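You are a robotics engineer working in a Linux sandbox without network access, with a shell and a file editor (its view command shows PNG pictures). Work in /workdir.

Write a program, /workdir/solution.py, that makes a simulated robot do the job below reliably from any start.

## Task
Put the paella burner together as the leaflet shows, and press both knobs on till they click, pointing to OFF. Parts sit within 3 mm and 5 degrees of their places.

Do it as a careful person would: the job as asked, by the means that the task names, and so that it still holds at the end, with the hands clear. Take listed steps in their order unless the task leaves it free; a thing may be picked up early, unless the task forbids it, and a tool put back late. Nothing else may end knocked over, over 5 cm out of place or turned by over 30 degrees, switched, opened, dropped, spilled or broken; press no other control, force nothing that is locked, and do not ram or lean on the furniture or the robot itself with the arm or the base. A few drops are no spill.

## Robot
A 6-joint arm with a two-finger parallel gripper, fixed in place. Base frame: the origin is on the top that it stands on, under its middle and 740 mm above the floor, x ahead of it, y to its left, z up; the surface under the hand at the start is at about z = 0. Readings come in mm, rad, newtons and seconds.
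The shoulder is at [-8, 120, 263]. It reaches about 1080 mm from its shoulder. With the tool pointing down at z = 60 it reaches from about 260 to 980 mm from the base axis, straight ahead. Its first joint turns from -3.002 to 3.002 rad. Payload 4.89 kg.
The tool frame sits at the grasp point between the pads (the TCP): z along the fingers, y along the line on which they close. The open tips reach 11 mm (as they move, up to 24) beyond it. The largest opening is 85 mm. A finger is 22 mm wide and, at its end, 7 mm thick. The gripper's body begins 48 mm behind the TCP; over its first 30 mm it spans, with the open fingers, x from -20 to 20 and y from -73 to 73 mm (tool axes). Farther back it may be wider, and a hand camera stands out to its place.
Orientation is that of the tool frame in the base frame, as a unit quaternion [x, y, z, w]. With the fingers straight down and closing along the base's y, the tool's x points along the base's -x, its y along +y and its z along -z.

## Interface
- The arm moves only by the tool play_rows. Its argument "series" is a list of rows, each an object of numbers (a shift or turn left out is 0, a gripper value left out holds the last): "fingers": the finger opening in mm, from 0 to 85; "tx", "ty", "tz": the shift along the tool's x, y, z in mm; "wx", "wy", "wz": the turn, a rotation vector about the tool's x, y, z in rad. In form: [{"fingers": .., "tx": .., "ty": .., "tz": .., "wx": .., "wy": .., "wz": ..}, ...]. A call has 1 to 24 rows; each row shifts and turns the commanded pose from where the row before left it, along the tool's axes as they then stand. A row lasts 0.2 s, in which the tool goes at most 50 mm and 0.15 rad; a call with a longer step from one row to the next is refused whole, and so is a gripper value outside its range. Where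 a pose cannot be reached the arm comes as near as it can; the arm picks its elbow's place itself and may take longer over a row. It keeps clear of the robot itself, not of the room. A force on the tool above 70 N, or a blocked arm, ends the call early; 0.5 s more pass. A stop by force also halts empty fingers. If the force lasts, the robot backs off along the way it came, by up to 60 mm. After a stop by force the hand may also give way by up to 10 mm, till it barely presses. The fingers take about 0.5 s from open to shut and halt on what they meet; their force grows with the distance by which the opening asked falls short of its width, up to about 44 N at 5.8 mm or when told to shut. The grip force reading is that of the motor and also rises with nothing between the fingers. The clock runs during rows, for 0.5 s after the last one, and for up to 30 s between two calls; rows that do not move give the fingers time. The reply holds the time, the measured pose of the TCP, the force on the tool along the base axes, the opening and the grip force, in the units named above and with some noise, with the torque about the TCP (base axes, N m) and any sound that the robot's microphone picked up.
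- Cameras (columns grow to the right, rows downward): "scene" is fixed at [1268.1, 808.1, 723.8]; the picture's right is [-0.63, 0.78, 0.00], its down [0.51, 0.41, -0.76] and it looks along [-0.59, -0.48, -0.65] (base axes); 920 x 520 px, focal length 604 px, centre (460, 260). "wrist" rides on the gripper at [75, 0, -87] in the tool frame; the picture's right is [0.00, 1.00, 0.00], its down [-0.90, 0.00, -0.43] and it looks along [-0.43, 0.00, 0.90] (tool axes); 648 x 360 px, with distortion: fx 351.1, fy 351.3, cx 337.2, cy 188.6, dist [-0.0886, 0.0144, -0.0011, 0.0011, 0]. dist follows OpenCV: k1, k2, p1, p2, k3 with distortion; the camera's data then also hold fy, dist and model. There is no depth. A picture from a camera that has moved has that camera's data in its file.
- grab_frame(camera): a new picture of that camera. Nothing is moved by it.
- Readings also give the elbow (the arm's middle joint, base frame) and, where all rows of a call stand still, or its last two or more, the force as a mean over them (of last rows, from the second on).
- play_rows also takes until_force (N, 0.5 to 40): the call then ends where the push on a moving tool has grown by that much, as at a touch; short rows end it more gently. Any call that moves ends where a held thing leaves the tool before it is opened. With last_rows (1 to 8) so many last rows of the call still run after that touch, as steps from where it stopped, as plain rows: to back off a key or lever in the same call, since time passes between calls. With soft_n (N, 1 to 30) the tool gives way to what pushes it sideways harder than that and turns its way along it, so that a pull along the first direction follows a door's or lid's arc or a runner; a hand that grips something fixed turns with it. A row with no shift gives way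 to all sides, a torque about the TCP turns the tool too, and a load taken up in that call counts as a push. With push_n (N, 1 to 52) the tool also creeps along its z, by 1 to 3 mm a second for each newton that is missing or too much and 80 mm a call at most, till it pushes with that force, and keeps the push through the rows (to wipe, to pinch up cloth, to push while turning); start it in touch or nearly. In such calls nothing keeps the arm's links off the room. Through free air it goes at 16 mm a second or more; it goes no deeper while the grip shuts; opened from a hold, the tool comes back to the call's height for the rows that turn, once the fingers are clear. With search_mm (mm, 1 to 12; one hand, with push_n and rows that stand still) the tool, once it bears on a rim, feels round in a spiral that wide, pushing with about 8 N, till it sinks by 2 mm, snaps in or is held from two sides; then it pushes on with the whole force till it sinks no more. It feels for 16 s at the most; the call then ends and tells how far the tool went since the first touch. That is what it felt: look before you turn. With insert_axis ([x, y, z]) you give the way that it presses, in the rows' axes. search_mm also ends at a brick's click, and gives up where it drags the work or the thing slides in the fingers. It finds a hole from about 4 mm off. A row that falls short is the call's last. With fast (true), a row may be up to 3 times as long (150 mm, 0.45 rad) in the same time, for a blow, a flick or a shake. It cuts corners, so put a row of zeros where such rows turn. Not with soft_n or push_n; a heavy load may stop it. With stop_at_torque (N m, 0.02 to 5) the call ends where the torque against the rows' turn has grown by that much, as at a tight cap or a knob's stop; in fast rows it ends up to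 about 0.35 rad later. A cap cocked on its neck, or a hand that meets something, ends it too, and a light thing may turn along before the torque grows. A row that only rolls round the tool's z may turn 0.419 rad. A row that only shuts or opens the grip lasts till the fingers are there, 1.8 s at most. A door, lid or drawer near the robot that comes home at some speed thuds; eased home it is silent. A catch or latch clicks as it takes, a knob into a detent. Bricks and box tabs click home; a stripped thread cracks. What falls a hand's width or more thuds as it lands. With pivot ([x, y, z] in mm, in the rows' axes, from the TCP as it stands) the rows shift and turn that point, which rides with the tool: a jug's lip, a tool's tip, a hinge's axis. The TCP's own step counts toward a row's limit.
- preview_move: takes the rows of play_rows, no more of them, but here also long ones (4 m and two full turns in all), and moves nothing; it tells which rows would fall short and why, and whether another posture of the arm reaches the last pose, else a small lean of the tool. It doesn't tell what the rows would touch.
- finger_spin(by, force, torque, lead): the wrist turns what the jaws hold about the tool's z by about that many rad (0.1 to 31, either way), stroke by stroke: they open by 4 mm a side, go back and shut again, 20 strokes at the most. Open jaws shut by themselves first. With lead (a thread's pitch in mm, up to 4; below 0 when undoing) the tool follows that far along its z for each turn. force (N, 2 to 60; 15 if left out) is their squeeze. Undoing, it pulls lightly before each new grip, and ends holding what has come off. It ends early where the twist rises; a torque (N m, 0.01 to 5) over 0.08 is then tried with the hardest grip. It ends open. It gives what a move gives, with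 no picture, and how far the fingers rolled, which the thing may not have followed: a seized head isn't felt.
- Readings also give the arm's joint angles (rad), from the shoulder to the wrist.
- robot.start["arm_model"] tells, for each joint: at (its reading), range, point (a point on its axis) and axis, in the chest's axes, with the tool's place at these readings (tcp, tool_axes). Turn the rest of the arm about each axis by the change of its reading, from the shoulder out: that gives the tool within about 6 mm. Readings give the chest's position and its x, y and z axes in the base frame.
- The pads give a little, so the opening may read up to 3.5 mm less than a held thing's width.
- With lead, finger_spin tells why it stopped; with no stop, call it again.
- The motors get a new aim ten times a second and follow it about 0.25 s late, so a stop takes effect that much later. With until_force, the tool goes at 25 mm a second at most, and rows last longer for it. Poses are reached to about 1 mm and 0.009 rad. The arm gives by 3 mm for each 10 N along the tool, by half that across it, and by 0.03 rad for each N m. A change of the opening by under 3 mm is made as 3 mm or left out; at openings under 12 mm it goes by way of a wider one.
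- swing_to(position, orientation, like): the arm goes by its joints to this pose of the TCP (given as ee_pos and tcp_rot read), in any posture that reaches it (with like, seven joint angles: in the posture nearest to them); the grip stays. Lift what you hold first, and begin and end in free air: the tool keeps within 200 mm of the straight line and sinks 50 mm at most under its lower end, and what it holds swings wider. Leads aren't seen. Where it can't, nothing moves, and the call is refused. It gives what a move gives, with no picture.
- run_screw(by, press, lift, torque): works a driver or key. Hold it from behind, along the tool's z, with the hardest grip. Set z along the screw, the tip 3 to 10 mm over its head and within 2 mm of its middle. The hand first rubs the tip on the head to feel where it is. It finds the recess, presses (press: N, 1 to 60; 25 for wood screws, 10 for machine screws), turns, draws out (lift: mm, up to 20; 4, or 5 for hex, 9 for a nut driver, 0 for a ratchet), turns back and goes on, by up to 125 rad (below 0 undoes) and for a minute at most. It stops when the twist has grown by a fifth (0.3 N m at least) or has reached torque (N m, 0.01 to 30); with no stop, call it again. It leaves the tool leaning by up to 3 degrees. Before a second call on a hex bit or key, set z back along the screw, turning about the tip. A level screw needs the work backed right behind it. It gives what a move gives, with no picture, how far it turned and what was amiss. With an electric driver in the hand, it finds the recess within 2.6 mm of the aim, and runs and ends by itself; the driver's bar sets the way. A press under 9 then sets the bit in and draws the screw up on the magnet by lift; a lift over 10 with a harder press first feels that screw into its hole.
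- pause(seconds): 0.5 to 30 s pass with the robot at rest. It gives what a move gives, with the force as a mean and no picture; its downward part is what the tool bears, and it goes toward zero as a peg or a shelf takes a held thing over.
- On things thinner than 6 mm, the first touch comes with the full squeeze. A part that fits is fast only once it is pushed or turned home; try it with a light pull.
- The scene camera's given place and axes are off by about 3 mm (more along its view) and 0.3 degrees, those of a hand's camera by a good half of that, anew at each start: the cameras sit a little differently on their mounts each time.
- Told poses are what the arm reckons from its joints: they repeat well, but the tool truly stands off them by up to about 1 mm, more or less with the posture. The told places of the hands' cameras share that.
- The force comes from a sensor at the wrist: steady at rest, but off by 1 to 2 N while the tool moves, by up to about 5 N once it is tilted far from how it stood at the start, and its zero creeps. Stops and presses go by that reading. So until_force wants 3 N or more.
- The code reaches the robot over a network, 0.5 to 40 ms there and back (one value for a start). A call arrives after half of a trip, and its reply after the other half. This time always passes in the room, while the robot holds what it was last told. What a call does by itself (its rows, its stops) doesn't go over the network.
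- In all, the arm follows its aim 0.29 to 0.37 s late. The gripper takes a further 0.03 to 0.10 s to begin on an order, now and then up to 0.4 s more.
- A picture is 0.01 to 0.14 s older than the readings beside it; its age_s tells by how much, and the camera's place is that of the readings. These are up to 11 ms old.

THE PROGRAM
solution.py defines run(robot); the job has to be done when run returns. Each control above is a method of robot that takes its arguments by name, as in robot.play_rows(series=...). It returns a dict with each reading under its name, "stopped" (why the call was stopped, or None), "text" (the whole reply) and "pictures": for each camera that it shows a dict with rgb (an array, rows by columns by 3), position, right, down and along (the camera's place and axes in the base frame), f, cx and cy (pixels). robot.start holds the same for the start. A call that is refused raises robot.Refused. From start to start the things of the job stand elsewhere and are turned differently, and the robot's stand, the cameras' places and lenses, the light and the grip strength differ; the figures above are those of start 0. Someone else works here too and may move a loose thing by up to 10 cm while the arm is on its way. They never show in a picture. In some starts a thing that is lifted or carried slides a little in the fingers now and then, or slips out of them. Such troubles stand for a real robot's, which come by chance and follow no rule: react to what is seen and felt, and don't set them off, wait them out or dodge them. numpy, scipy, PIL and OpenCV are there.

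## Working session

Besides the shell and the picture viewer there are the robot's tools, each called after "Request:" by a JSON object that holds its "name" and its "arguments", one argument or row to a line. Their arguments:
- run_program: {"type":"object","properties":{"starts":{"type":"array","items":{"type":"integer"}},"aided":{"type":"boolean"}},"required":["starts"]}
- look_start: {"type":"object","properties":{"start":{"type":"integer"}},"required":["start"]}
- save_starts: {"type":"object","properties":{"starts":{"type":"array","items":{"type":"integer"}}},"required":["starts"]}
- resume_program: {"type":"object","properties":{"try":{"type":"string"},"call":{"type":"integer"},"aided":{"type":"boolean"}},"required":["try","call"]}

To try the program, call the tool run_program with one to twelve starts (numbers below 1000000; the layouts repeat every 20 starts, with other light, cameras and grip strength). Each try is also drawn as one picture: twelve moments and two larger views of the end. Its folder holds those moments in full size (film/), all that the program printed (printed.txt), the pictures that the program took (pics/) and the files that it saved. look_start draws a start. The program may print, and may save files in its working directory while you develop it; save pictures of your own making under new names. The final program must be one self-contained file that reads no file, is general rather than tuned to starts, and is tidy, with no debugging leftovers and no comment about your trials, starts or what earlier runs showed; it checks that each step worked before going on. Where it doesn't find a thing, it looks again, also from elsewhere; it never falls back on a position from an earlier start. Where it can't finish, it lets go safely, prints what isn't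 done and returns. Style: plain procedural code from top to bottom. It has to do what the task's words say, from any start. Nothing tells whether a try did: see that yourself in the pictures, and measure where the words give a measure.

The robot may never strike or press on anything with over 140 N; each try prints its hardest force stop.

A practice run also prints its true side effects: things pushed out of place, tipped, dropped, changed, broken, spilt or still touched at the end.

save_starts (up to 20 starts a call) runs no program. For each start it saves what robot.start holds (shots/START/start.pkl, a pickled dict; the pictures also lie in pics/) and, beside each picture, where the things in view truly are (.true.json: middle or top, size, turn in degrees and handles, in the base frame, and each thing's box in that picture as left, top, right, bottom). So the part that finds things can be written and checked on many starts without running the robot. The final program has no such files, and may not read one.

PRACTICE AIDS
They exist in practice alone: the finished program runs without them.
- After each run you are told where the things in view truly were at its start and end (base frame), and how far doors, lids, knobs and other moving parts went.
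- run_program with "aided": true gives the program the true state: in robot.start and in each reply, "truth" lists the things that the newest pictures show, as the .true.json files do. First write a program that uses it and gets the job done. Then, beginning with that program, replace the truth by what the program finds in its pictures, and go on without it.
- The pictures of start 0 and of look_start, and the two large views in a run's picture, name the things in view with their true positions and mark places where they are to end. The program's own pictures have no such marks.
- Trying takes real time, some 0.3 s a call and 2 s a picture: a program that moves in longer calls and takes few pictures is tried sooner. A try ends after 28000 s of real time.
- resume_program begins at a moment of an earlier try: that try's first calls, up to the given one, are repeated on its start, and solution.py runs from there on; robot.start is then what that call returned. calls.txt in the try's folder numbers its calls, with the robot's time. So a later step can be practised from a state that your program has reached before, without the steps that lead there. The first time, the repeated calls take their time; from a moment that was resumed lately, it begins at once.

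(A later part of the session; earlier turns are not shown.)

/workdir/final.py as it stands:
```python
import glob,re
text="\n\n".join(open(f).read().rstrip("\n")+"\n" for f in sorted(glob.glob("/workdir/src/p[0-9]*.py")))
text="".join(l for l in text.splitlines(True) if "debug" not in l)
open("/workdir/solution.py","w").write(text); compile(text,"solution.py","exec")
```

```bash
cd /workdir && cut -c1-210 runs/040_start439/log.txt | grep -v "settled\|    frame\|scene\|in hand\|press" | awk '/== knob/{f=1} f' | head -110
```

```text
== knob 820 (165.4 430.9 20.3|-175.4 -0.5 -45.3)
  locate knob 1 0.00262 (172.6 428.7 23.5|-180.0 0.0 -49.9)
  locate knob 1 0.647 (321.8 295.1 -0.5|0.0 -0.0 -128.7)
  locate knob 2 0.814 (322.4 295.3 -0.6|0.0 0.0 -142.2)
  state None []
  push None
  push burner [(476.5 357.1 77.6|180.0 0.0 -45.0) (491.8 320.1 77.6|180.0 0.0 -45.0)]
  pushed (15.3 -37.0 0.0|0.0 0.0 0.0) (15.3 -37.0 0.0|0.0 0.0 0.0)
  find frame 0.667 (560.7 221.2 -0.5|-0.0 0.0 173.4)
== knob 880 (322.4 295.3 -0.6|0.0 0.0 -142.2)
  locate knob 1 0.673 (322.9 296.8 -6.2|-1.1 0.8 -141.7)
  locate knob 2 0.714 (322.5 295.2 -0.4|-0.0 0.0 -141.6)
  state None []
  push [(345.6 335.0 27.0|144.7 -30.0 -35.3) (317.3 306.7 27.0|144.7 -30.0 -35.3)]
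  pushed (-28.3 -28.3 0.0|0.0 0.0 0.0) (-28.3 -28.3 0.0|0.0 0.0 0.0)
== knob 912 (306.2 380.1 0.1|-4.5 -1.1 154.3)
  locate knob 1 0.762 (306.1 379.5 -0.5|-0.0 -0.0 166.2)
  locate knob 2 0.786 (306.2 379.3 -0.4|-0.0 -0.0 164.8)
  state None []
  move [0 1.31 0 12.4 28.4 28.4 0 (306.2 379.3 32.2|-180.0 0.0 -15.2) (365.2 273.0 67.5|-0.0 0.0 173.3)]
  before grip 0.819 (0.1 -0.0 0.1|-0.0 0.0 0.0)
  gripped (0.7 -0.3 -0.6|0.0 0.1 -0.1) 13.3 26.5
  way in 58.8 [0 -40 8]
  lowered (-0.4 -0.2 0.9|-0.1 -0.1 0.1) [0.853] [-1.12 0.49 5.59]
      ~ 965 snap None [-2.7 -1.8 14.2]
== knob 972 (365.1 273.0 67.1|-0.1 -0.1 173.4)
  locate knob 1 0.911 (365.0 272.9 67.7|-0.2 -0.1 172.9)
  locate knob 2 0.893 (365.1 272.8 67.4|0.6 0.0 174.0)
  state 0 [(-0.1 0.2 -0.1|0.6 0.0 0.7)]
== knob 980 (294.2 266.9 -0.4|-0.0 0.0 -141.6)
  find frame 0.681 (560.6 220.9 -0.5|-0.0 0.0 173.4)
  table (548.0 88.0 0.0|0.0 0.0 179.5) leaflet (563.7 16.1 0.0|0.0 0.0 -179.5) rice 0.836 (1057.3 -161.3 0.0|0.0 0.0 -170.0)
  found knob 0.436 (299.7 278.5 15.4|115.7 -1.1 47.6)
  found knob 0.211 (253.0 248.6 12.7|83.2 83.9 -7.0)
  holder 0.36 (216.0 317.3 0.0|0.0 0.0 0.0)
== knob 1027 (299.7 278.5 15.4|115.7 -1.1 47.6)
  locate knob 1 0.702 (307.5 273.4 -1.1|-0.3 0.6 -123.0)
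  locate knob 2 0.734 (307.5 272.9 -0.4|-0.0 0.0 -123.0)
  state None []
  push [(320.0 319.9 26.9|144.7 -30.0 -35.3) (304.7 283.0 26.9|144.7 -30.0 -35.3)]
  pushed (-15.3 -37.0 0.0|0.0 0.0 0.0) (-15.3 -37.0 0.0|0.0 0.0 0.0)
== knob 1061 (292.1 236.0 -0.4|-0.0 0.0 -123.0)
  locate knob 1 0.812 (296.6 248.4 -1.7|-0.6 1.0 -116.8)
  locate knob 2 0.719 (296.5 247.6 -0.5|-0.0 0.0 -116.5)
  state None []
  push None
  push burner [(294.7 224.0 77.6|180.0 0.0 180.0) (334.7 224.0 77.6|180.0 0.0 180.0)]
  pushed (40.0 0.0 0.0|0.0 0.0 0.0) (40.0 0.0 0.0|0.0 0.0 0.0)
  find frame 0.652 (586.9 220.1 -0.4|-0.0 0.0 173.7)
== knob 1132 (296.5 247.6 -0.5|-0.0 0.0 -116.5)
  find frame 0.654 (587.6 220.7 -0.5|-0.0 0.0 173.7)
  table (546.0 86.0 0.0|0.0 0.0 180.0) leaflet (561.0 15.0 0.0|0.0 0.0 -179.0) rice 0.81 (1076.0 -158.0 0.0|0.0 0.0 -160.0)
  found knob 0.894 (296.4 247.1 -0.3|-0.2 -0.1 -118.1)
  found knob 0.139 (882.5 -282.8 -3.5|11.4 -5.8 179.0)
  holder 0.412 (214.0 315.0 0.0|0.0 0.0 0.0)
== knob 1173 (296.4 247.1 -0.3|-0.2 -0.1 -118.1)
  locate knob 1 0.754 (296.9 247.0 -0.5|0.0 -0.0 -117.5)
  locate knob 2 0.773 (296.7 247.2 -0.4|0.0 -0.0 -116.9)
  state None []
  move [1 3.77 2 31 47 47 0 (296.7 247.2 31.3|180.0 -0.0 -26.9) (385.3 212.2 67.4|-0.0 0.0 173.7)]
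  before grip 0.795 (-0.1 -0.2 0.1|0.0 -0.0 0.0)
  gripped (-0.0 0.2 0.1|-0.1 0.3 0.1) 30.8 26.9
      ~ 1226 None stopped in row 14: the force on the tool changed by as much as was ask [-0.7 1 1.5]
  lowered (-0.6 -0.4 1.3|0.1 0.1 -0.3) [1.32] [-0.42 0.91 1.45]
      ~ 1237 snap None [-4.6 0.2 18.7]
== knob 1246 (385.9 212.2 67.4|0.1 -0.0 173.4)
  locate knob 1 0.901 (385.5 212.7 65.6|-0.8 -0.6 173.9)
  locate knob 2 0.818 (385.9 211.8 67.6|-0.2 -0.0 173.1)
  state 1 [(-0.1 0.1 0.1|-0.2 -0.0 -0.6)]
  find frame 0.581 (587.5 219.7 -0.4|-0.0 0.0 173.7)
check large ring 0.679 (-0.6 0.3 -0.2|-0.2 -0.1 -0.0)
check small ring 0.694 (-0.3 -0.4 0.1|0.1 -0.3 -0.0)
check knob 0.851 (-0.1 0.2 0.0|0.6 -0.0 0.7)
check support 0.882 (0.7 0.3 0.4|0.2 2.7 -0.0)
check support 0.809 (0.8 -0.0 0.6|-0.2 2.6 0.2)
check support 0.804 (0.7 0.3 0.7|-0.0 2.7 0.1)
check knob 0.836 (-0.1 0.0 0.1|-0.2 0.1 -0.6)
END 1268 [] 294
```

```bash
cd /workdir && python final.py && OMP_NUM_THREADS=1 python /tmp/eq.py; awk 'length>128' solution.py; grep -n -i "debug\|dump\|pickle\|open(\|time\." solution.py; wc -l solution.py; python -m pyflakes solution.py 2>&1 | head; cat src/p1*.py
```

```text
TEMPLATES False
GRIPS True
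SOLIDS True
SKIN True
RESTS True
SEATS True
unused ['skin', 'SPACING', 'passes_part', 'run']
1360:            # What is left to do from each stop, and with each grip, allowing for one more change of grip each time.
1761 solution.py
python3.13: No module named pyflakes
"""Assemble the paella burner: small ring, large ring, three pan supports, two knobs.

Parts are found by fitting solid models to the edges in calibrated pictures. Grips and
paths are checked against these models, parts are set in under force control, and each
step is confirmed by looking at the result. Units are mm, rad and N; poses are 4x4 matrices.
"""
from functools import lru_cache, partial

import cv2
import numpy as np
from scipy.ndimage import gaussian_filter1d
from scipy.spatial import ConvexHull, cKDTree
from scipy.spatial.transform import Rotation

# ---------------------------------------------------------------- geometry

X, Y, Z = np.eye(3)
DEG = np.pi / 180
norm = np.linalg.norm
inv = np.linalg.inv


def turn(vector):
    return Rotation.from_rotvec(vector).as_matrix()


def rotvec(matrix):
    return Rotation.from_matrix(matrix[:3, :3]).as_rotvec()


def pose(position=(0, 0, 0), rotation=np.eye(3)):
    T = np.eye(4)
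    T[:3, :3], T[:3, 3] = rotation, position
    return T


def flat_pose(x, y, z, yaw):
    return pose((x, y, z), turn(Z * yaw))


def apply(T, points):
    return np.asarray(points, float) @ T[:3, :3].T + T[:3, 3]


def raised(T, height):
    return pose(Z * height) @ T


def heading(vector):
    return np.arctan2(vector[1], vector[0])


def wrap(angle, period=2 * np.pi):
    return (angle + period / 2) % period - period / 2


def unit(vectors):
    return vectors / norm(vectors, axis=-1, keepdims=True)


def gap(A, B):
    """Distance and angle between two poses."""
    return norm(A[:3, 3] - B[:3, 3]), norm(rotvec(inv(A) @ B))


def blend(A, B, share):
    return pose(A[:3, 3] + share * (B[:3, 3] - A[:3, 3]), A[:3, :3] @ turn(share * rotvec(inv(A) @ B)))


# ---------------------------------------------------------------- models: lists of convex solids

def box(x0, x1, y0, y1, z0, z1):
    return np.array([(x, y, z) for x in (x0, x1) for y in (y0, y1) for z in (z0, z1)], float)


def bevelled(x0, x1, y0, y1, z0, z1, c):
    return np.vstack([box(x0, x1, y0 + c, y1 - c, z0 + c, z1 - c), box(x0 + c, x1 - c, y0, y1, z0 + c, z1 - c),
                      box(x0 + c, x1 - c, y0 + c, y1 - c, z0, z1)])


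def circle(radius, count, phase=0.0):
    angles = (np.arange(count) + phase) * 2 * np.pi / count
    return radius * np.c_[np.cos(angles), np.sin(angles), np.zeros(count)]


def rod(start, end, radius, sides=20):
    start, end = np.array(start, float), np.array(end, float)
    rim = circle(radius * (1 + (np.pi / sides) ** 2 / 3), sides) @ np.linalg.svd([end - start])[2][[1, 2, 0]]
    return np.vstack([start + rim, end + rim])


def upright(x, y, z0, z1, radius):
    return rod((x, y, z0), (x, y, z1), radius)


def solid(paint, *corners):
    corners = np.vstack(corners)
    return {"paint": paint, "corners": corners, "planes": np.unique(ConvexHull(corners).equations.round(5), axis=0)}


def placed(solids, T):
    back = inv(T)
    return [{"paint": s["paint"], "corners": apply(T, s["corners"]), "planes": s["planes"] @ back} for s in solids]


def skin(solids, spacing):
    """Points all over the surface of some solids."""
    points = []
    for s in solids:
        for a, b, c in s["corners"][ConvexHull(s["corners"]).simplices]:
            n = int(max(norm(b - a), norm(c - a), norm(c - b)) / spacing) + 1
            i, j = np.triu_indices(n + 1)
            points.append(a + np.outer(i / n, b - a) + np.outer(1 - j / n, c - a))
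    points = np.vstack(points)
    return points[np.unique(np.round(points / spacing), axis=0, return_index=True)[1]]


def frame_solids():
    """Origin on the table under the hub, x towards the valve plate and its OFF marks."""
    solids = [solid("black", upright(0, 0, 34, 55, 14)), solid("white", box(176.5, 247.2, -55.5, 55.5, 65, 66)),
              solid("black", rod((200, -70, 44), (200, 64, 44), 9)), solid("dull", rod((200, 64, 44), (200, 97, 44), 5))]
    for k in range(3):
        spoke = [bevelled(140, 160, -10, 10, 4, 85, 0.4), upright(150, 0, 0, 5, 10.3), box(0, 150 if k else 195, -3, 3, 36, 53)]
        spoke += [upright(r, 0, 52, 67, 8) for r in (55, 110) if k]
        solids += placed([solid("black", c) for c in spoke], flat_pose(0, 0, 0, k * 120 * DEG))
    for x, y in (SPIGOT["small ring"], SPIGOT["large ring"]):
        solids += [solid("brass", upright(x, y, 40, 67, 12)), solid("black", rod((x, y, 46), (190, y, 46), 5.9)),
                   solid("brass", upright(200, y, 65, 68, 7)), solid("brass", upright(200, y, 66, 80, 3)),
                   solid("dull", box(189, 211, y - 9, y + 9, 33, 60))]
    return solids


def ring_solids(name, pieces=48):
    """Origin at the level of the legs' tips; the axes are those of the frame when the ring is on it."""
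    radius = RADIUS[name]
    section = circle(9.75, 16)[:, [0, 2, 1]] + (radius * (1 + (np.pi / pieces) ** 2 / 3), 0, 30)
    piece = [solid("red", section, section @ turn(Z * 2 * np.pi / pieces).T)]
    solids = [placed(piece, flat_pose(0, 0, 0, 2 * np.pi * k / pieces))[0] for k in range(pieces)]
    return solids + [solid("dull", upright(x, y, 0, 23, r)) for (x, y, _), r in zip(PEGS[name], (8, 4, 4))]


def support_solids():
    """Origin in the middle of the shoulder, the peg down, the arm along x."""
    return [solid("black", bevelled(-8, 8, -8, 8, 0, 33.85, 1.4)),
            solid("black", bevelled(-6.1, 6.1, -6.1, 6.1, -22, 2, 0.5), box(-4.5, 4.5, -4.5, 4.5, -24, -23)),
            solid("black", bevelled(0, 41, -4.05, 4.05, 17.9, 33.85, 1), bevelled(82, 84.8, -4.05, 4.05, 25.7, 33.85, 1))]


def knob_solids():
    """Origin in the middle of the underside, the pointer along x."""
    pointer = np.array([(1.8, -4.25, 24.2), (1.8, 4.25, 24.2), (14.9, 0, 24.2)])
    return [solid("black", rod((0, 0, 0), (0, 0, 6), 15.85, 32)),
            solid("black", bevelled(-15.2, 15.2, -6.3, 6.3, 3, 24.2, 1.1)), solid("white", pointer, pointer + 0.1 * Z)]


def leaflet_solids():
    """Origin in the middle of the lower edge, y towards the wall."""
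    return [solid("white", box(-210, 210, 0, 3, 0, 4), box(-210, 210, 141, 144, 263, 267)),
            solid("dull", box(-210, 210, 3, 193, 0, 3), box(-210, 210, 141, 144, 258, 262))]


def wall_solids():
    """In the table's axes: the wall behind it, and a shelf on its brackets at either end."""
    shelf = [box(695, 1000, 172, 360, 682, 900), box(770, 805, 210, 360, 660, 682), box(770, 805, 335, 360, 540, 682)]
    return [solid("dull", c) for c in [box(-1000, 1000, 355, 356, 0, 900)] + shelf + [c * (-1, 1, 1) for c in shelf]]


RADIUS = {"small ring": 55.0, "large ring": 110.0}
SPIGOT = {"small ring": (46.1, 30.0), "large ring": (105.8, -30.0)}
PEGS = {name: np.vstack([(*SPIGOT[name], 0), circle(RADIUS[name], 3)[1:]]) for name in RADIUS}
PEGS.update({"support": np.array([(0.0, 0, -24)]), "knob": np.zeros((1, 3))})
FLAME_HOLES = {"small ring": 23, "large ring": 46}
SOLIDS = {"frame": frame_solids(), "small ring": ring_solids("small ring"), "large ring": ring_solids("large ring"),
          "support": support_solids(), "knob": knob_solids(), "leaflet": leaflet_solids(),
          "holder": [solid("wood", box(-50, 50, -68, 68, 0, 30)), solid("wood", box(42, 50, -68, 68, 30, 54))]
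          + [solid("hole", box(-36.7, -23.3, y - 6.7, y + 6.7, 29, 30.05)) for y in (-45, 0, 45)],
          "rice box": [solid("dull", box(-62, 62, -38, 38, 0, 185))],
          "wall": wall_solids(),
          "stand": [solid("dull", box(-118, 152, -215, 143, 68, 101)), solid("dull", upright(0, 0, 0, 70, 105)),
                    solid("dull", upright(-88, -172, 100, 900, 36))]}
SPACING = {"leaflet": 12, "wall": 30, "stand": 10, "rice box": 10}
SKIN = {kind: skin(solids, SPACING.get(kind, 3)) for kind, solids in SOLIDS.items()}

# Where each kind of part belongs, in the frame's axes, and how deep it goes in.
SEATS = {"small ring": [pose((0, 0, 56))], "large ring": [pose((0, 0, 56))],
         "support": [flat_pose(*p[:2], 85, heading(-p)) for p in circle(150, 3)],
         "knob": [pose((200, y, 68)) for y in (-30, 30)]}
DEPTH = {"small ring": 11.0, "large ring": 11.0, "support": 24.0, "knob": 12.0}
TABLE_TOP = -0.5


def fingertip(opening):
    """How far the fingertips reach beyond the TCP."""
    return 10.5 + 0.93 * (np.sqrt(57.15 ** 2 - (opening / 2 - 4.9) ** 2) - 43.04)


def finger_solids(opening, swell=0.0):
    tip, face, s = fingertip(opening), opening / 2, swell
    finger = [solid("hand", box(-11 - s, 11 + s, face - s, face + 7 + s, tip - 38, tip + s)),
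              solid("hand", box(-9 - s, 9 + s, face + 1, face + 13 + s, tip - 45, tip - 6 + s)),
              solid("hand", box(-15 - s, 15 + s, face + 1 - s, face + 28 + s, tip - 52, tip - 38 + s),
                    box(-20, 20, 5, 64 + opening / 8.5 + s, -96, -62))]
    return finger + placed(finger, flat_pose(0, 0, 0, np.pi))


HAND_BODY = [solid("hand", c) for c in (box(-17, 17, -46, 46, -105, -48), rod((0, 0, -295), (0, 0, -103), 40, 10),
                                        box(-54, -30, -16, 16, -123, -85), box(63, 99, -16, 16, -120, -85),
                                        box(38, 70, -8, 8, -128, -104))]
CAMERA = pose((75, 0, -86.5), np.array([Y, unit(np.array([-0.9025, 0, -0.4307])), unit(np.array([-0.4307, 0, 0.9025]))]).T)

# ---------------------------------------------------------------- the arm

SHOULDER = np.array([60.0, 0.0, 263.0])
UPPER_ARM, FOREARM, WRIST_OFFSET, WRIST_LINK, HAND_LENGTH = 425.0, 392.2, 134.0, 100.0, 242.0
JOINT_MIN = np.array([-2.9, -1.6, 0.25, -1.1, 0.3, -2.98])
JOINT_MAX = np.array([2.9, 1.9, 2.78, 4.7, 2.84, 2.98])


def arm_at(q):
    """Tool pose and the line through the arm's joints, from the base out."""
    out, side = turn(Z * q[0]).T[:2]
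    elbow = SHOULDER + UPPER_ARM * (np.sin(q[1]) * out + np.cos(q[1]) * Z)
    wrist = elbow + FOREARM * (np.sin(q[1] + q[2]) * out + np.cos(q[1] + q[2]) * Z)
    pitch = q[1] + q[2] - q[3]
    link = np.cos(pitch) * out - np.sin(pitch) * Z
    z = np.cos(q[4]) * side - np.sin(q[4]) * (np.sin(pitch) * out + np.cos(pitch) * Z)
    x = -np.cos(q[5]) * link - np.sin(q[5]) * np.cross(z, link)
    hand = wrist + WRIST_OFFSET * side + WRIST_LINK * link
    line = [SHOULDER - 160 * Z, SHOULDER, SHOULDER + 138 * side, elbow + 138 * side, elbow, wrist,
            wrist + WRIST_OFFSET * side, hand]
    return pose(hand + HAND_LENGTH * z, np.c_[x, np.cross(z, x), z]), np.array(line)


def arm_solids(q):
    line = arm_at(q)[1]
    return [solid("hand", rod(a - 40 * unit(b - a), b + 40 * unit(b - a), radius, 8))
            for a, b, radius in zip(line, line[1:], (80, 70, 65, 65, 50, 50, 50))]


def joints_for(T):
    """Elbow-up joint angles for a tool pose, or None where it is out of reach."""
    x, z = T[:3, 0], T[:3, 2]
    hand = T[:3, 3] - HAND_LENGTH * z - SHOULDER
    if norm(hand[:2]) < WRIST_OFFSET + 40:
        return None
    base = wrap(heading(hand) - np.arcsin(WRIST_OFFSET / norm(hand[:2])))
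    out, side = turn(Z * base).T[:2]
    pitch = np.arctan2(-z @ out, -z[2])
    link = np.cos(pitch) * out - np.sin(pitch) * Z
    a, b = (hand - WRIST_LINK * link) @ out, (hand - WRIST_LINK * link)[2]
    elbow = np.arccos(np.clip((a * a + b * b - UPPER_ARM ** 2 - FOREARM ** 2) / (2 * UPPER_ARM * FOREARM), -1, 1))
    lift = np.arctan2(a, b) - np.arctan2(FOREARM * np.sin(elbow), UPPER_ARM + FOREARM * np.cos(elbow))
    q = np.array([base, lift, elbow, wrap(lift + elbow - pitch - 1.8) + 1.8, np.arccos(np.clip(z @ side, -1, 1)),
                  np.arctan2(-x @ np.cross(z, link), -x @ link)])
    return q if (q > JOINT_MIN - 0.06).all() and (q < JOINT_MAX + 0.06).all() else None
```

```bash
cd /workdir && cat src/p2*.py; cat /tmp/eq.py
```

```text
# ---------------------------------------------------------------- pictures

PAINTS = {"table": (180, 130, 70), "black": (40, 35, 35), "white": (200, 200, 200), "brass": (160, 110, 0),
          "red": (150, 35, 30), "wood": (150, 105, 55), "hole": (40, 35, 35), "dull": (np.nan,) * 3, "hand": (np.nan,) * 3}


def make_view(picture, hidden_by=()):
    """A picture with its camera's pose and lens, and the solids of the hand that stand in front of it."""
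    axes = Rotation.from_matrix(np.c_[picture["right"], picture["down"], picture["along"]]).as_matrix()
    lens = np.array([[picture["f"], 0, picture["cx"]], [0, picture.get("fy", picture["f"]), picture["cy"]], [0, 0, 1]])
    return {"rgb": picture["rgb"], "T": pose(picture["position"], axes), "lens": lens,
            "dist": np.array(picture.get("dist", np.zeros(5)), float), "hand": list(hidden_by), "maps": {}}


def project(view, points):
    p = apply(inv(view["T"]), points)
    x, y = np.clip(np.moveaxis(p[..., :2] / np.maximum(p[..., 2:], 1), -1, 0), -1.6, 1.6)
    k1, k2, p1, p2, k3 = view["dist"]
    r = x * x + y * y
    scale = 1 + r * (k1 + r * (k2 + r * k3))
    bent = np.stack([x * scale + 2 * p1 * x * y + p2 * (r + 2 * x * x), y * scale + p1 * (r + 2 * y * y) + 2 * p2 * x * y], -1)
    return np.where(p[..., 2:] > 1, bent * np.diag(view["lens"])[:2] + view["lens"][:2, 2], -1e3)


def rays(view, pixels):
    flat = cv2.undistortPoints(pixels.reshape(-1, 1, 2), view["lens"], view["dist"])[:, 0]
    return unit(np.c_[flat, np.ones(len(flat))] @ view["T"][:3, :3].T)


def in_picture(view, pixels, margin=4):
    return ((pixels > margin) & (pixels < np.array(view["rgb"].shape[1::-1]) - 1 - margin)).all(-1)


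def sample(image, pixels, method=cv2.INTER_LINEAR):
    return cv2.remap(image, pixels.astype(np.float32), None, method)


def first_hit(solids, origin, directions):
    """For each ray, the number of the first solid that it meets (-1 for none) and how far that is."""
    far, which = np.full(len(directions), np.inf), np.full(len(directions), -1)
    for k, s in enumerate(solids):
        middle = s["corners"].mean(0)
        near = np.flatnonzero(norm(middle - origin) ** 2 - (directions @ (middle - origin)) ** 2
                              < ((s["corners"] - middle) ** 2).sum(1).max())
        if len(near):
            slope = directions[near] @ s["planes"][:, :3].T + 1e-12
            t = -(s["planes"] @ np.r_[origin, 1]) / slope
            front, back = np.where(slope < 0, t, 0).max(1), np.where(slope > 0, t, np.inf).min(1)
            hit = (front < back) & (front < far[near])
            far[near[hit]], which[near[hit]] = front[hit], k
    return which, far


def in_sight(view, points, solids, slack=1.0):
    offset = points - view["T"][:3, 3]
    far = first_hit(solids + view["hand"], view["T"][:3, 3], unit(offset))[1]
    return (far > norm(offset, axis=1) - slack) & in_picture(view, project(view, points))


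def uncovered(view, solids):
    """A picture that is 1 where neither the hand nor one of the solids is seen."""
    mask = np.ones(view["rgb"].shape[:2], np.float32)
    for s in list(solids) + view["hand"]:
        corners = s["corners"]
        points = np.vstack([a + np.linspace(0, 1, 9)[:, None, None] * (corners - a) for a in corners[::1 + len(corners) // 9]])
        local = apply(inv(view["T"]), points.reshape(-1, 3))
        ahead = (np.abs(local[:, :2]) < 1.55 * local[:, 2:]).all(1)
        if ahead.sum() > 2:
            pixels = project(view, points.reshape(-1, 3)[ahead])
            cv2.fillConvexPoly(mask, cv2.convexHull(pixels.round().astype(np.int32)), 0)
    return cv2.erode(mask, np.ones((3, 3)))


def ramp(value, low, high):
    return np.clip((value - low) / (high - low), 0, 1)


def colour_maps(view):
    """How much each pixel looks like each material (-1 to 1), judged against the wood in the same picture."""
    if not view["maps"]:
        rgb = cv2.GaussianBlur(view["rgb"].astype(np.float32), (0, 0), 0.7)
        level = np.log(rgb + 8)
        redness, warmth, light = level[..., 0] - level[..., 1], level[..., 0] - level[..., 2], rgb[..., 0]
        wood = (warmth > 0.5) & (redness > 0.1) & (redness < 0.5) & (light > 50)
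        usual = [np.median(m[wood]) for m in (redness, warmth, light)] if wood.sum() > 2000 else (0.28, 0.82, 140)
        redness, warmth = redness - usual[0], warmth - usual[1]
        span = 2 * int(np.clip(22 * view["lens"][0, 0] / view["T"][2, 3], 7, 70)) + 1
        ground = cv2.morphologyEx(light, cv2.MORPH_CLOSE, np.ones((span, span)))
        shade = light / np.clip(ground, 0.6 * usual[2], 1.25 * usual[2])
        grey, lit = ramp(warmth, -0.25, -0.42), ramp(light / usual[2], 0.4, 0.6)
        red = ramp(redness, 0.25, 0.5) * ramp(light, 20, 40)
        maps = {"red": red, "white": grey * lit, "brass": ramp(warmth, 0.5, 1.1) * lit * (1 - red),
                "wood": (1 - grey) * ramp(np.abs(redness), 0.25, 0.15) * ramp(light / usual[2], 0.3, 0.45),
                "dark": ramp(shade - 0.2 * grey, 0.68, 0.48) * (1 - red),
                "edge": ramp(np.hypot(*np.gradient(cv2.GaussianBlur(level[..., 0], (0, 0), 1))), 0.015, 0.06),
                "dim": ramp(light / np.maximum(cv2.medianBlur(view["rgb"][..., 0].copy(), 151), 1), 1.0, 0.7)}
        # What is not wood may be something in front of it, so this map counts it as unknown.
        maps["sure wood"] = (1 + maps["wood"]) / 2
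        view["maps"] = {name: (2 * m - 1).astype(np.float32) for name, m in maps.items()}
    return view["maps"]


# ---------------------------------------------------------------- coarse search

def marks(material, weight, points):
    """Template entries: the material is expected at these points, or not if the weight is negative."""
    return [(material, weight / len(points), p) for p in np.array(points, float)]


def grid(xs, ys, zs):
    return np.array([(x, y, z) for x in xs for y in ys for z in zs], float)


def search(views, templates, area, cell, yaws, known=(), count=1, apart=30):
    """The best (score, template number, pose) of templates that stand somewhere in an area of the table."""
    reach = int(max(norm(p[:2]) for template in templates for _, _, p in template) / cell) + 2
    low = np.min(area, 0)[:2]
    nx, ny = ((np.max(area, 0)[:2] - low) / cell).astype(int) + 1
    xs, ys = low[0] + cell * np.arange(-reach, nx + reach), low[1] + cell * np.arange(-reach, ny + reach)
    floor = np.stack(np.meshgrid(xs, ys, 0.0), -1)[:, :, 0]
    masks = [uncovered(view, [s for s in known if s["paint"] not in ("wood", "hole")]) for view in views]
    layers = {}
    for material, z in {(m, 6 * round(p[2] / 6)) for template in templates for m, _, p in template}:
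        total, weight = 0, 0
        for view, mask in zip(views, masks):
            pixels = project(view, floor + z * Z)
            total, weight = total + sample(colour_maps(view)[material] * mask, pixels), weight + sample(mask, pixels)
        layers[material, z] = cv2.GaussianBlur(total / np.maximum(weight, 1), (0, 0), 0.6)
    inside = cv2.fillConvexPoly(np.zeros((ny, nx), np.uint8), cv2.convexHull(((area[:, :2] - low) / cell).astype(np.int32)), 1)
    found = []
    for number, template in enumerate(templates):
        best, best_yaw = np.full((ny, nx), -9, np.float32), np.zeros((ny, nx))
        for yaw in yaws:
            score = np.zeros((ny, nx), np.float32)
            shifts = np.round(np.array([p for _, _, p in template]) @ turn(Z * yaw).T / cell).astype(int) + reach
            for (material, weight, p), (i, j, _) in zip(template, shifts):
                cv2.scaleAdd(layers[material, 6 * round(p[2] / 6)][j:j + ny, i:i + nx], weight, score, score)
            best_yaw[score > best] = yaw
            best = np.maximum(best, score)
        best[inside == 0] = -9
        for _ in range(count):
            j, i = np.unravel_index(best.argmax(), best.shape)
            found.append((float(best[j, i]), number, flat_pose(low[0] + cell * i, low[1] + cell * j, 0, best_yaw[j, i])))
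            cv2.circle(best, (int(i), int(j)), int(apart / cell), -9, -1)
    return sorted(found, key=lambda f: -f[0])


def every(degrees, span=360):
    return np.arange(0, span, degrees) * DEG


def around(point, reach):
    return circle(reach, 12) + (*point[:2], 0)


def border(x, y, z, step):
    """Points along a rectangle with half sides x and y."""
    return np.vstack([grid(np.arange(-x, x + 1, step), (-y, y), [z]), grid((-x, x), np.arange(-y, y + 1, step), [z])])


# ---------------------------------------------------------------- fitting a model to edges

def outline(solids, others, view, step):
    """Points of the solids' contours that should show as edges, with their colour channel and polarity."""
    to_camera, points, along, owner = inv(view["T"]), [], [], []
    for k, s in enumerate(solids):
        local = apply(to_camera, s["corners"])
        if s["paint"] in ("dull", "wood") or local[:, 2].min() < 30:
            continue
        flat = local[:, :2] / local[:, 2:] * view["lens"][0, 0]
        a = cv2.convexHull(flat.astype(np.float32), returnPoints=False)[:, 0]
        b = np.roll(a, -1)
        ends = np.r_[0, np.cumsum(norm(flat[b] - flat[a], axis=1))]
        stations = np.arange(step / 2, ends[-1], step)
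        j = np.searchsorted(ends, stations) - 1
        edge = s["corners"][b[j]] - s["corners"][a[j]]
        points.append(s["corners"][a[j]] + edge * ((stations - ends[j]) / np.diff(ends)[j])[:, None])
        along.append(unit(edge))
        owner.append(np.full(len(j), k))
    if not points:
        return None
    points, along, owner = map(np.concatenate, (points, along, owner))
    pixels = project(view, points)
    keep = in_picture(view, pixels)
    if keep.sum() < 5:
        return None
    points, along, owner, pixels = points[keep], along[keep], owner[keep], pixels[keep]
    normal = unit(project(view, points + 0.1 * along) - pixels)[:, ::-1] * (1, -1)
    scene = solids + others + view["hand"]
    colours = np.array([PAINTS[s["paint"]] for s in scene] + [PAINTS["table"]], float)
    probes = np.vstack([pixels + shift * normal for shift in (-2, -0.3, 0.5, 2.5)])
    deep, inner, outer, far = first_hit(scene, view["T"][:3, 3], rays(view, probes))[0].reshape(4, -1)
    contrast = np.nan_to_num(colours[outer] - colours[owner])
    channel = np.abs(contrast).argmax(1)
    contrast = contrast[np.arange(len(owner)), channel]
    keep = ((inner == owner) & (colours[deep] == colours[owner]).all(1) & (colours[far] == colours[outer]).all(1)
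            & (np.abs(contrast) > 65))
    return [a[keep] for a in (points, pixels, normal, channel, np.sign(contrast))] if keep.sum() >= 5 else None


def edge_offsets(view, pixels, normal, channel, sign, reach):
    """How far along each normal the picture's edge lies, and whether there is one."""
    steps = np.arange(-reach - 1.5, reach + 1.51, 0.5)
    line, rgb = pixels[:, None] + steps[:, None] * normal[:, None], view["rgb"].astype(np.float32)
    profile = sum(sample(rgb, line + side * normal[:, None, ::-1] * (1, -1), cv2.INTER_CUBIC) for side in (-1, 0, 1)) / 3
    rows = np.arange(len(pixels))
    slope = gaussian_filter1d(profile[rows, :, channel], 1.3, axis=1, order=1, mode="nearest") * 2 * sign[:, None]
    j = (slope * np.exp(-0.5 * (steps / (reach + 1)) ** 2))[:, 3:-3].argmax(1) + 3
    j = j + (slope[rows, j + 1] > slope[rows, j]) - (slope[rows, j - 1] > slope[rows, j])
    before, peak, after = slope[rows, j - 1], slope[rows, j], slope[rows, j + 1]
    offset = steps[j] + 0.25 * (before - after) / np.minimum(before - 2 * peak + after, -1e-6)
    return offset, (peak > 5) & (peak >= before) & (peak >= after)


REACHES = (8, 6, 4, 3, 2, 1.5)
LOOSE = np.array([8, 8, 8, 0.15, 0.15, 0.15])
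ON_TABLE = np.array([8, 8, 0.3, 0.001, 0.001, 0.15])


def fit(kind, T, views, others=(), sigma=LOOSE, axes=None, reaches=REACHES, free_camera=False):
    """Move a model until its contours lie on the edges in the views.

    sigma tells how far it may shift and turn about the given axes (its own by default); a free camera may move too.
    Returns the pose, the share of the contour that is confirmed, and the camera's mounting error.
    """
    axes = T if axes is None else axes
    state = np.zeros(13)
    stiffness = 1 / np.r_[sigma, [3, 3, 8, 0.005, 0.005, 0.005] if free_camera else np.full(6, 1e-9), 0.3] ** 2
    result, mount, share = T, np.eye(4), 0.0
    for reach in reaches:
        solids, slopes, errors, expected = placed(SOLIDS[kind], result), [], [], 0
        for view in views:
            view = dict(view, T=view["T"] @ mount)
            contour = outline(solids, list(others), view, 2.5)
            if contour is None:
                continue
            points, pixels, normal, _, sign = contour
            offset, seen = edge_offsets(view, *contour[1:], reach)
            g = np.stack([((project(view, points + 0.05 * e) - pixels) * normal).sum(1) / 0.05 for e in (X, Y, Z)], 1)
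            columns = [side * v @ A[:3, :3] for side, A in ((1, axes), (-1, view["T"]))
                       for v in (g, np.cross(points - A[:3, 3], g))]
            slopes.append(np.column_stack(columns + [sign])[seen])
            errors.append((state[12] * sign - offset)[seen])
            expected += len(points)
        if sum(map(len, errors)) < 15:
            return T, 0.0, mount
        slopes, errors, step = np.vstack(slopes), np.concatenate(errors), np.zeros(13)
        for _ in range(6):
            weights = 1 / (1 + ((errors + slopes @ step) / (0.22 * reach)) ** 2)
            step = -np.linalg.solve(slopes.T @ (weights[:, None] * slopes) + np.diag(stiffness),
                                    slopes.T @ (weights * errors) + stiffness * state)
        share = float((np.abs(errors + slopes @ step) < 0.8).sum() / expected)
        state += step
        result = axes @ pose(state[:3], turn(state[3:6])) @ inv(axes) @ T
        mount = pose(state[6:9], turn(state[9:12]))
    return result, share, mount


import glob, types, numpy as np, symtable, builtins, ast
def load(d):
    text="\n\n".join(open(f).read().rstrip("\n")+"\n" for f in sorted(glob.glob(d+"/p[0-9]*.py")))
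    text="".join(l for l in text.splitlines(True) if "debug" not in l)
    g={}; exec(compile(text,d,'exec'),g); return g,text
a,_=load('/workdir/src_030'); b,text=load('/workdir/src')
def same(x,y):
    if isinstance(x,dict): return x.keys()==y.keys() and all(same(x[k],y[k]) for k in x)
    if isinstance(x,(list,tuple)): return len(x)==len(y) and all(same(p,q) for p,q in zip(x,y))
    if isinstance(x,np.ndarray): return np.array_equal(x,y)
    return x==y
for k in ('TEMPLATES','GRIPS','SOLIDS','SKIN','RESTS','SEATS'): print(k,same(a[k],b[k]))
# undefined globals, shadowing, unused
funcs={k for k,v in b.items() if isinstance(v,types.FunctionType)}
used=set()
def walk(t):
    for s in t.get_symbols():
        n=s.get_name()
        if t.get_type()!='module' and str(t.get_type())!='SymbolTableType.MODULE':
            if s.is_global() and s.is_referenced():
                used.add(n)
                if n not in b and not hasattr(builtins,n): print('UNDEFINED',t.get_name(),n)
            if s.is_local() and n in funcs: print('shadow',t.get_name(),n)
        elif s.is_referenced(): used.add(n)
    for c in t.get_children(): walk(c)
walk(symtable.symtable(text,'s','exec'))
print('unused',[k for k in b if k not in used and not k.startswith('__')])
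```

Request:
{"name": "run_program", "arguments": {
  "starts": [609,610,611,612,613,614,615,616,617,618,619,620]
}}

```text
start 609: the program ran to its end; ended at 687 s after 430 calls; force stops 0; side effects: none; picture: runs/041_start609/film.png
truly, at the start (base frame, mm): burner frame middle [553.0, 216.0, 43.0], turned 176.0 degrees; small burner ring middle [271.0, 142.0, 20.0], turned -147.0 degrees; large burner ring middle [975.0, 194.0, 20.0], turned 22.0 degrees; pan support middle [85.0, 373.0, 6.0], turned 162.0 degrees; pan support middle [229.0, 316.0, 35.0], turned 177.0 degrees; pan support middle [339.0, 405.0, 6.0], turned 0.0 degrees; gas knob middle [495.0, 408.0, 12.0], turned -94.0 degrees; gas knob middle [423.0, 419.0, 12.0], turned 87.0 degrees; leaflet middle [497.0, -61.0, 133.0], turned 180.0 degrees
truly, at the end (base frame, mm): burner frame middle [553.0, 216.0, 43.0], turned 176.0 degrees; small burner ring middle [633.0, 211.0, 76.0], turned 176.0 degrees; large burner ring middle [633.0, 210.0, 76.0], turned 176.0 degrees; pan support middle [695.0, 303.0, 89.0], turned 56.0 degrees; pan support middle [522.0, 218.0, 89.0], turned 176.0 degrees; pan support middle [682.0, 111.0, 89.0], turned -64.0 degrees; gas knob middle [431.0, 194.0, 80.0], turned 176.0 degrees; gas knob middle [435.0, 254.0, 80.0], turned 177.0 degrees; leaflet middle [497.0, -61.0, 133.0], turned 180.0 degrees
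The small ring has slipped out of the fingers.
The small ring needs another attempt.
The support has slipped out of the fingers.
The support needs another attempt.
The burner is assembled.

start 610: the program ran to its end; ended at 864 s after 505 calls; force stops 0; side effects: none; picture: runs/041_start610/film.png
truly, at the start (base frame, mm): burner frame middle [515.0, 185.0, 43.0], turned 180.0 degrees; small burner ring middle [207.0, 74.0, 20.0], turned 178.0 degrees; large burner ring middle [900.0, 186.0, 20.0], turned 107.0 degrees; pan support middle [255.0, 362.0, 6.0], turned 144.0 degrees; pan support middle [102.0, 349.0, 6.0], turned 116.0 degrees; pan support middle [225.0, 236.0, 35.0], turned 178.0 degrees; gas knob middle [518.0, 365.0, 12.0], turned 113.0 degrees; gas knob middle [308.0, 274.0, 12.0], turned 13.0 degrees; support holder middle [218.0, 282.0, 27.0], turned 178.0 degrees
truly, at the end (base frame, mm): burner frame middle [515.0, 185.0, 43.0], turned -180.0 degrees; small burner ring middle [595.0, 185.0, 76.0], turned -180.0 degrees; large burner ring middle [595.0, 184.0, 76.0], turned 180.0 degrees; pan support middle [651.0, 281.0, 89.0], turned 60.0 degrees; pan support middle [484.0, 185.0, 89.0], turned -180.0 degrees; pan support middle [650.0, 89.0, 89.0], turned -60.0 degrees; gas knob middle [395.0, 215.0, 80.0], turned -180.0 degrees; gas knob middle [395.0, 155.0, 80.0], turned 179.0 degrees
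The small ring needs another attempt.
The support needs another attempt.
The burner is assembled.

start 611: the program ran to its end; ended at 742 s after 449 calls; force stops 0; side effects: none; picture: runs/041_start611/film.png
truly, at the start (base frame, mm): burner frame middle [538.0, 310.0, 43.0], turned 9.0 degrees; small burner ring middle [248.0, 185.0, 20.0], turned -152.0 degrees; large burner ring middle [912.0, 275.0, 20.0], turned -138.0 degrees; pan support middle [223.0, 410.0, 35.0], turned -180.0 degrees; pan support middle [191.0, 480.0, 6.0], turned 0.0 degrees; pan support middle [93.0, 194.0, 6.0], turned -130.0 degrees; gas knob middle [312.0, 392.0, 12.0], turned -134.0 degrees; gas knob middle [308.0, 453.0, 12.0], turned -55.0 degrees; leaflet middle [458.0, -33.0, 133.0], turned 179.0 degrees
truly, at the end (base frame, mm): burner frame middle [538.0, 310.0, 43.0], turned 9.0 degrees; small burner ring middle [459.0, 298.0, 76.0], turned 9.0 degrees; large burner ring middle [460.0, 298.0, 76.0], turned 8.0 degrees; pan support middle [390.0, 384.0, 89.0], turned 129.0 degrees; pan support middle [569.0, 314.0, 89.0], turned 9.0 degrees; pan support middle [419.0, 195.0, 89.0], turned -111.0 degrees; gas knob middle [653.0, 357.0, 80.0], turned 9.0 degrees; gas knob middle [662.0, 298.0, 80.0], turned 9.0 degrees
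The knob needs another attempt.
The burner is assembled.

start 612: the program ran to its end; ended at 645 s after 410 calls; force stops 0; side effects: none; picture: runs/041_start612/film.png
truly, at the start (base frame, mm): burner frame middle [561.0, 216.0, 43.0], turned -179.0 degrees; small burner ring middle [243.0, 162.0, 20.0], turned -141.0 degrees; large burner ring middle [922.0, 201.0, 20.0], turned -113.0 degrees; pan support middle [256.0, 396.0, 6.0], turned 117.0 degrees; pan support middle [126.0, 371.0, 6.0], turned -132.0 degrees; pan support middle [203.0, 296.0, 35.0], turned -177.0 degrees; gas knob middle [386.0, 353.0, 12.0], turned -130.0 degrees; gas knob middle [483.0, 415.0, 12.0], turned 11.0 degrees; support holder middle [192.0, 341.0, 27.0], turned -177.0 degrees
truly, at the end (base frame, mm): burner frame middle [561.0, 216.0, 43.0], turned -179.0 degrees; small burner ring middle [641.0, 218.0, 76.0], turned -179.0 degrees; large burner ring middle [641.0, 217.0, 76.0], turned -179.0 degrees; pan support middle [530.0, 217.0, 89.0], turned -179.0 degrees; pan support middle [695.0, 314.0, 89.0], turned 61.0 degrees; pan support middle [698.0, 123.0, 89.0], turned -59.0 degrees; gas knob middle [441.0, 185.0, 80.0], turned -179.0 degrees; gas knob middle [441.0, 245.0, 80.0], turned -179.0 degrees
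The burner is assembled.

start 613: the program ran to its end; ended at 632 s after 408 calls; force stops 0; side effects: none; picture: runs/041_start613/film.png
truly, at the start (base frame, mm): burner frame middle [535.0, 260.0, 43.0], turned 178.0 degrees; small burner ring middle [252.0, 109.0, 20.0], turned -124.0 degrees; large burner ring middle [899.0, 218.0, 20.0], turned 152.0 degrees; pan support middle [193.0, 395.0, 6.0], turned 149.0 degrees; pan support middle [223.0, 315.0, 35.0], turned 180.0 degrees; pan support middle [66.0, 233.0, 7.0], turned -26.0 degrees; gas knob middle [323.0, 371.0, 12.0], turned 153.0 degrees; gas knob middle [85.0, 322.0, 12.0], turned -125.0 degrees; leaflet middle [497.0, -129.0, 133.0], turned 173.0 degrees
truly, at the end (base frame, mm): burner frame middle [535.0, 260.0, 43.0], turned 178.0 degrees; small burner ring middle [615.0, 257.0, 76.0], turned 177.0 degrees; large burner ring middle [614.0, 257.0, 76.0], turned 177.0 degrees; pan support middle [665.0, 158.0, 89.0], turned -62.0 degrees; pan support middle [504.0, 262.0, 89.0], turned 178.0 degrees; pan support middle [674.0, 350.0, 89.0], turned 58.0 degrees; gas knob middle [416.0, 295.0, 80.0], turned 177.0 degrees; gas knob middle [413.0, 235.0, 80.0], turned 178.0 degrees
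The large ring has slipped out of the fingers.
The large ring needs another attempt.
The burner is assembled.

start 614: the program ran to its end; ended at 597 s after 386 calls; force stops 0; side effects: none; picture: runs/041_start614/film.png
truly, at the start (base frame, mm): burner frame middle [519.0, 234.0, 43.0], turned 179.0 degrees; small burner ring middle [231.0, 138.0, 20.0], turned -158.0 degrees; large burner ring middle [865.0, 216.0, 20.0], turned -69.0 degrees; pan support middle [133.0, 390.0, 6.0], turned 175.0 degrees; pan support middle [280.0, 338.0, 35.0], turned 22.0 degrees; pan support middle [112.0, 286.0, 6.0], turned 96.0 degrees; gas knob middle [547.0, 390.0, 12.0], turned -140.0 degrees; gas knob middle [439.0, 414.0, 12.0], turned -175.0 degrees; leaflet middle [487.0, -103.0, 133.0], turned -178.0 degrees
truly, at the end (base frame, mm): burner frame middle [519.0, 234.0, 43.0], turned 179.0 degrees; small burner ring middle [599.0, 233.0, 76.0], turned 179.0 degrees; large burner ring middle [599.0, 231.0, 76.0], turned 179.0 degrees; pan support middle [488.0, 235.0, 89.0], turned 179.0 degrees; pan support middle [653.0, 135.0, 89.0], turned -61.0 degrees; pan support middle [656.0, 327.0, 89.0], turned 59.0 degrees; gas knob middle [398.0, 206.0, 80.0], turned 179.0 degrees; gas knob middle [399.0, 266.0, 80.0], turned 178.0 degrees; leaflet middle [487.0, -103.0, 133.0], turned -178.0 degrees
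The burner is assembled.

start 615: the program ran to its end; ended at 979 s after 578 calls; force stops 0; side effects: none; picture: runs/041_start615/film.png
truly, at the start (base frame, mm): burner frame middle [333.0, -462.0, 42.0], turned 90.0 degrees; small burner ring middle [235.0, -99.0, 20.0], turned 104.0 degrees; large burner ring middle [214.0, -824.0, 20.0], turned 99.0 degrees; pan support middle [438.0, -194.0, 6.0], turned -52.0 degrees; pan support middle [390.0, 19.0, 6.0], turned -3.0 degrees; pan support middle [498.0, -177.0, 6.0], turned -18.0 degrees; gas knob middle [519.0, -382.0, 12.0], turned -133.0 degrees; gas knob middle [486.0, 34.0, 12.0], turned 160.0 degrees; leaflet middle [61.0, -446.0, 133.0], turned 89.0 degrees
truly, at the end (base frame, mm): burner frame middle [413.0, -440.0, 42.0], turned 77.0 degrees; small burner ring middle [396.0, -518.0, 76.0], turned 77.0 degrees; large burner ring middle [395.0, -518.0, 76.0], turned 77.0 degrees; pan support middle [290.0, -550.0, 89.0], turned -163.0 degrees; pan support middle [477.0, -593.0, 89.0], turned -43.0 degrees; pan support middle [419.0, -409.0, 89.0], turned 77.0 degrees; gas knob middle [410.0, -316.0, 80.0], turned 78.0 degrees; gas knob middle [468.0, -329.0, 80.0], turned 77.0 degrees
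The burner is assembled.

start 616: the program ran to its end; ended at 638 s after 413 calls; force stops 0; side effects: none; picture: runs/041_start616/film.png
truly, at the start (base frame, mm): burner frame middle [309.0, -395.0, 43.0], turned 87.0 degrees; small burner ring middle [200.0, -121.0, 20.0], turned 89.0 degrees; large burner ring middle [314.0, -785.0, 20.0], turned -89.0 degrees; pan support middle [509.0, 27.0, 6.0], turned 69.0 degrees; pan support middle [362.0, 68.0, 7.0], turned -13.0 degrees; pan support middle [364.0, -52.0, 35.0], turned 89.0 degrees; gas knob middle [492.0, -165.0, 12.0], turned 149.0 degrees; gas knob middle [506.0, -323.0, 12.0], turned 137.0 degrees; support holder middle [409.0, -44.0, 27.0], turned 89.0 degrees
truly, at the end (base frame, mm): burner frame middle [309.0, -395.0, 43.0], turned 87.0 degrees; small burner ring middle [305.0, -475.0, 76.0], turned 87.0 degrees; large burner ring middle [305.0, -474.0, 76.0], turned 87.0 degrees; pan support middle [206.0, -524.0, 89.0], turned -153.0 degrees; pan support middle [311.0, -364.0, 89.0], turned 87.0 degrees; pan support middle [399.0, -534.0, 89.0], turned -33.0 degrees; gas knob middle [345.0, -276.0, 80.0], turned 87.0 degrees; gas knob middle [285.0, -273.0, 80.0], turned 87.0 degrees
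The burner is assembled.

start 617: the program ran to its end; ended at 649 s after 409 calls; force stops 0; side effects: none; picture: runs/041_start617/film.png
truly, at the start (base frame, mm): burner frame middle [550.0, 209.0, 43.0], turned -174.0 degrees; small burner ring middle [216.0, 84.0, 20.0], turned -137.0 degrees; large burner ring middle [902.0, 212.0, 20.0], turned 21.0 degrees; pan support middle [96.0, 334.0, 6.0], turned -99.0 degrees; pan support middle [240.0, 309.0, 35.0], turned 179.0 degrees; pan support middle [254.0, 409.0, 6.0], turned 136.0 degrees; gas knob middle [335.0, 309.0, 12.0], turned 83.0 degrees; gas knob middle [562.0, 417.0, 12.0], turned -68.0 degrees; leaflet middle [558.0, -98.0, 133.0], turned -177.0 degrees
truly, at the end (base frame, mm): burner frame middle [550.0, 209.0, 43.0], turned -174.0 degrees; small burner ring middle [628.0, 217.0, 76.0], turned -174.0 degrees; large burner ring middle [629.0, 216.0, 76.0], turned -174.0 degrees; pan support middle [519.0, 206.0, 89.0], turned -174.0 degrees; pan support middle [694.0, 127.0, 89.0], turned -54.0 degrees; pan support middle [675.0, 318.0, 89.0], turned 66.0 degrees; gas knob middle [433.0, 167.0, 80.0], turned -175.0 degrees; gas knob middle [427.0, 227.0, 80.0], turned -175.0 degrees; leaflet middle [558.0, -98.0, 133.0], turned -177.0 degrees
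The burner is assembled.

start 618: the program ran to its end; ended at 844 s after 514 calls; force stops 0; side effects: none; picture: runs/041_start618/film.png
truly, at the start (base frame, mm): burner frame middle [518.0, 189.0, 43.0], turned 180.0 degrees; small burner ring middle [207.0, 118.0, 20.0], turned -160.0 degrees; large burner ring middle [896.0, 255.0, 20.0], turned -173.0 degrees; pan support middle [236.0, 392.0, 35.0], turned 180.0 degrees; pan support middle [236.0, 347.0, 35.0], turned 180.0 degrees; pan support middle [98.0, 288.0, 6.0], turned 66.0 degrees; gas knob middle [492.0, 404.0, 12.0], turned -43.0 degrees; gas knob middle [409.0, 411.0, 12.0], turned 17.0 degrees; support holder middle [227.0, 347.0, 27.0], turned 180.0 degrees
truly, at the end (base frame, mm): burner frame middle [518.0, 190.0, 43.0], turned 180.0 degrees; small burner ring middle [598.0, 189.0, 76.0], turned 179.0 degrees; large burner ring middle [598.0, 189.0, 76.0], turned 179.0 degrees; pan support middle [654.0, 284.0, 89.0], turned 60.0 degrees; pan support middle [487.0, 190.0, 89.0], turned 180.0 degrees; pan support middle [652.0, 92.0, 89.0], turned -60.0 degrees; gas knob middle [398.0, 161.0, 80.0], turned 180.0 degrees; gas knob middle [398.0, 221.0, 80.0], turned -180.0 degrees; leaflet middle [467.0, -91.0, 133.0], turned 179.0 degrees
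The small ring needs another attempt.
The support has slipped out of the fingers.
The support needs another attempt.
The support has slipped out of the fingers.
The support needs another attempt.
The burner is assembled.

start 619: the program ran to its end; ended at 645 s after 410 calls; force stops 0; side effects: none; picture: runs/041_start619/film.png
truly, at the start (base frame, mm): burner frame middle [553.0, 224.0, 43.0], turned -178.0 degrees; small burner ring middle [210.0, 106.0, 20.0], turned -179.0 degrees; large burner ring middle [953.0, 153.0, 20.0], turned -114.0 degrees; pan support middle [387.0, 421.0, 6.0], turned 1.0 degrees; pan support middle [180.0, 401.0, 6.0], turned 138.0 degrees; pan support middle [223.0, 270.0, 35.0], turned 180.0 degrees; gas knob middle [323.0, 294.0, 12.0], turned -142.0 degrees; gas knob middle [306.0, 378.0, 12.0], turned 165.0 degrees; leaflet middle [564.0, -79.0, 133.0], turned -179.0 degrees
truly, at the end (base frame, mm): burner frame middle [553.0, 224.0, 43.0], turned -178.0 degrees; small burner ring middle [632.0, 228.0, 76.0], turned -178.0 degrees; large burner ring middle [632.0, 228.0, 76.0], turned -178.0 degrees; pan support middle [522.0, 224.0, 89.0], turned -178.0 degrees; pan support middle [685.0, 325.0, 89.0], turned 62.0 degrees; pan support middle [692.0, 134.0, 89.0], turned -58.0 degrees; gas knob middle [434.0, 190.0, 80.0], turned -178.0 degrees; gas knob middle [431.0, 250.0, 80.0], turned -178.0 degrees; leaflet middle [564.0, -79.0, 133.0], turned -179.0 degrees
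The burner is assembled.

start 620: the program ran to its end; ended at 670 s after 418 calls; force stops 0; side effects: none; picture: runs/041_start620/film.png
truly, at the start (base frame, mm): burner frame middle [618.0, 294.0, 43.0], turned -92.0 degrees; small burner ring middle [213.0, 118.0, 20.0], turned -165.0 degrees; large burner ring middle [946.0, 212.0, 20.0], turned -158.0 degrees; pan support middle [38.0, 359.0, 7.0], turned -13.0 degrees; pan support middle [411.0, 272.0, 6.0], turned -91.0 degrees; pan support middle [223.0, 320.0, 35.0], turned 180.0 degrees; gas knob middle [313.0, 238.0, 12.0], turned 13.0 degrees; gas knob middle [344.0, 394.0, 12.0], turned -118.0 degrees; leaflet middle [542.0, -71.0, 133.0], turned -175.0 degrees
truly, at the end (base frame, mm): burner frame middle [618.0, 294.0, 43.0], turned -92.0 degrees; small burner ring middle [621.0, 374.0, 76.0], turned -92.0 degrees; large burner ring middle [621.0, 374.0, 76.0], turned -92.0 degrees; pan support middle [719.0, 426.0, 89.0], turned 28.0 degrees; pan support middle [617.0, 263.0, 89.0], turned -92.0 degrees; pan support middle [527.0, 432.0, 89.0], turned 148.0 degrees; gas knob middle [584.0, 175.0, 80.0], turned -92.0 degrees; gas knob middle [644.0, 173.0, 80.0], turned -92.0 degrees
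The small ring needs another attempt.
The support has slipped out of the fingers.
The support needs another attempt.
The burner is assembled.
```

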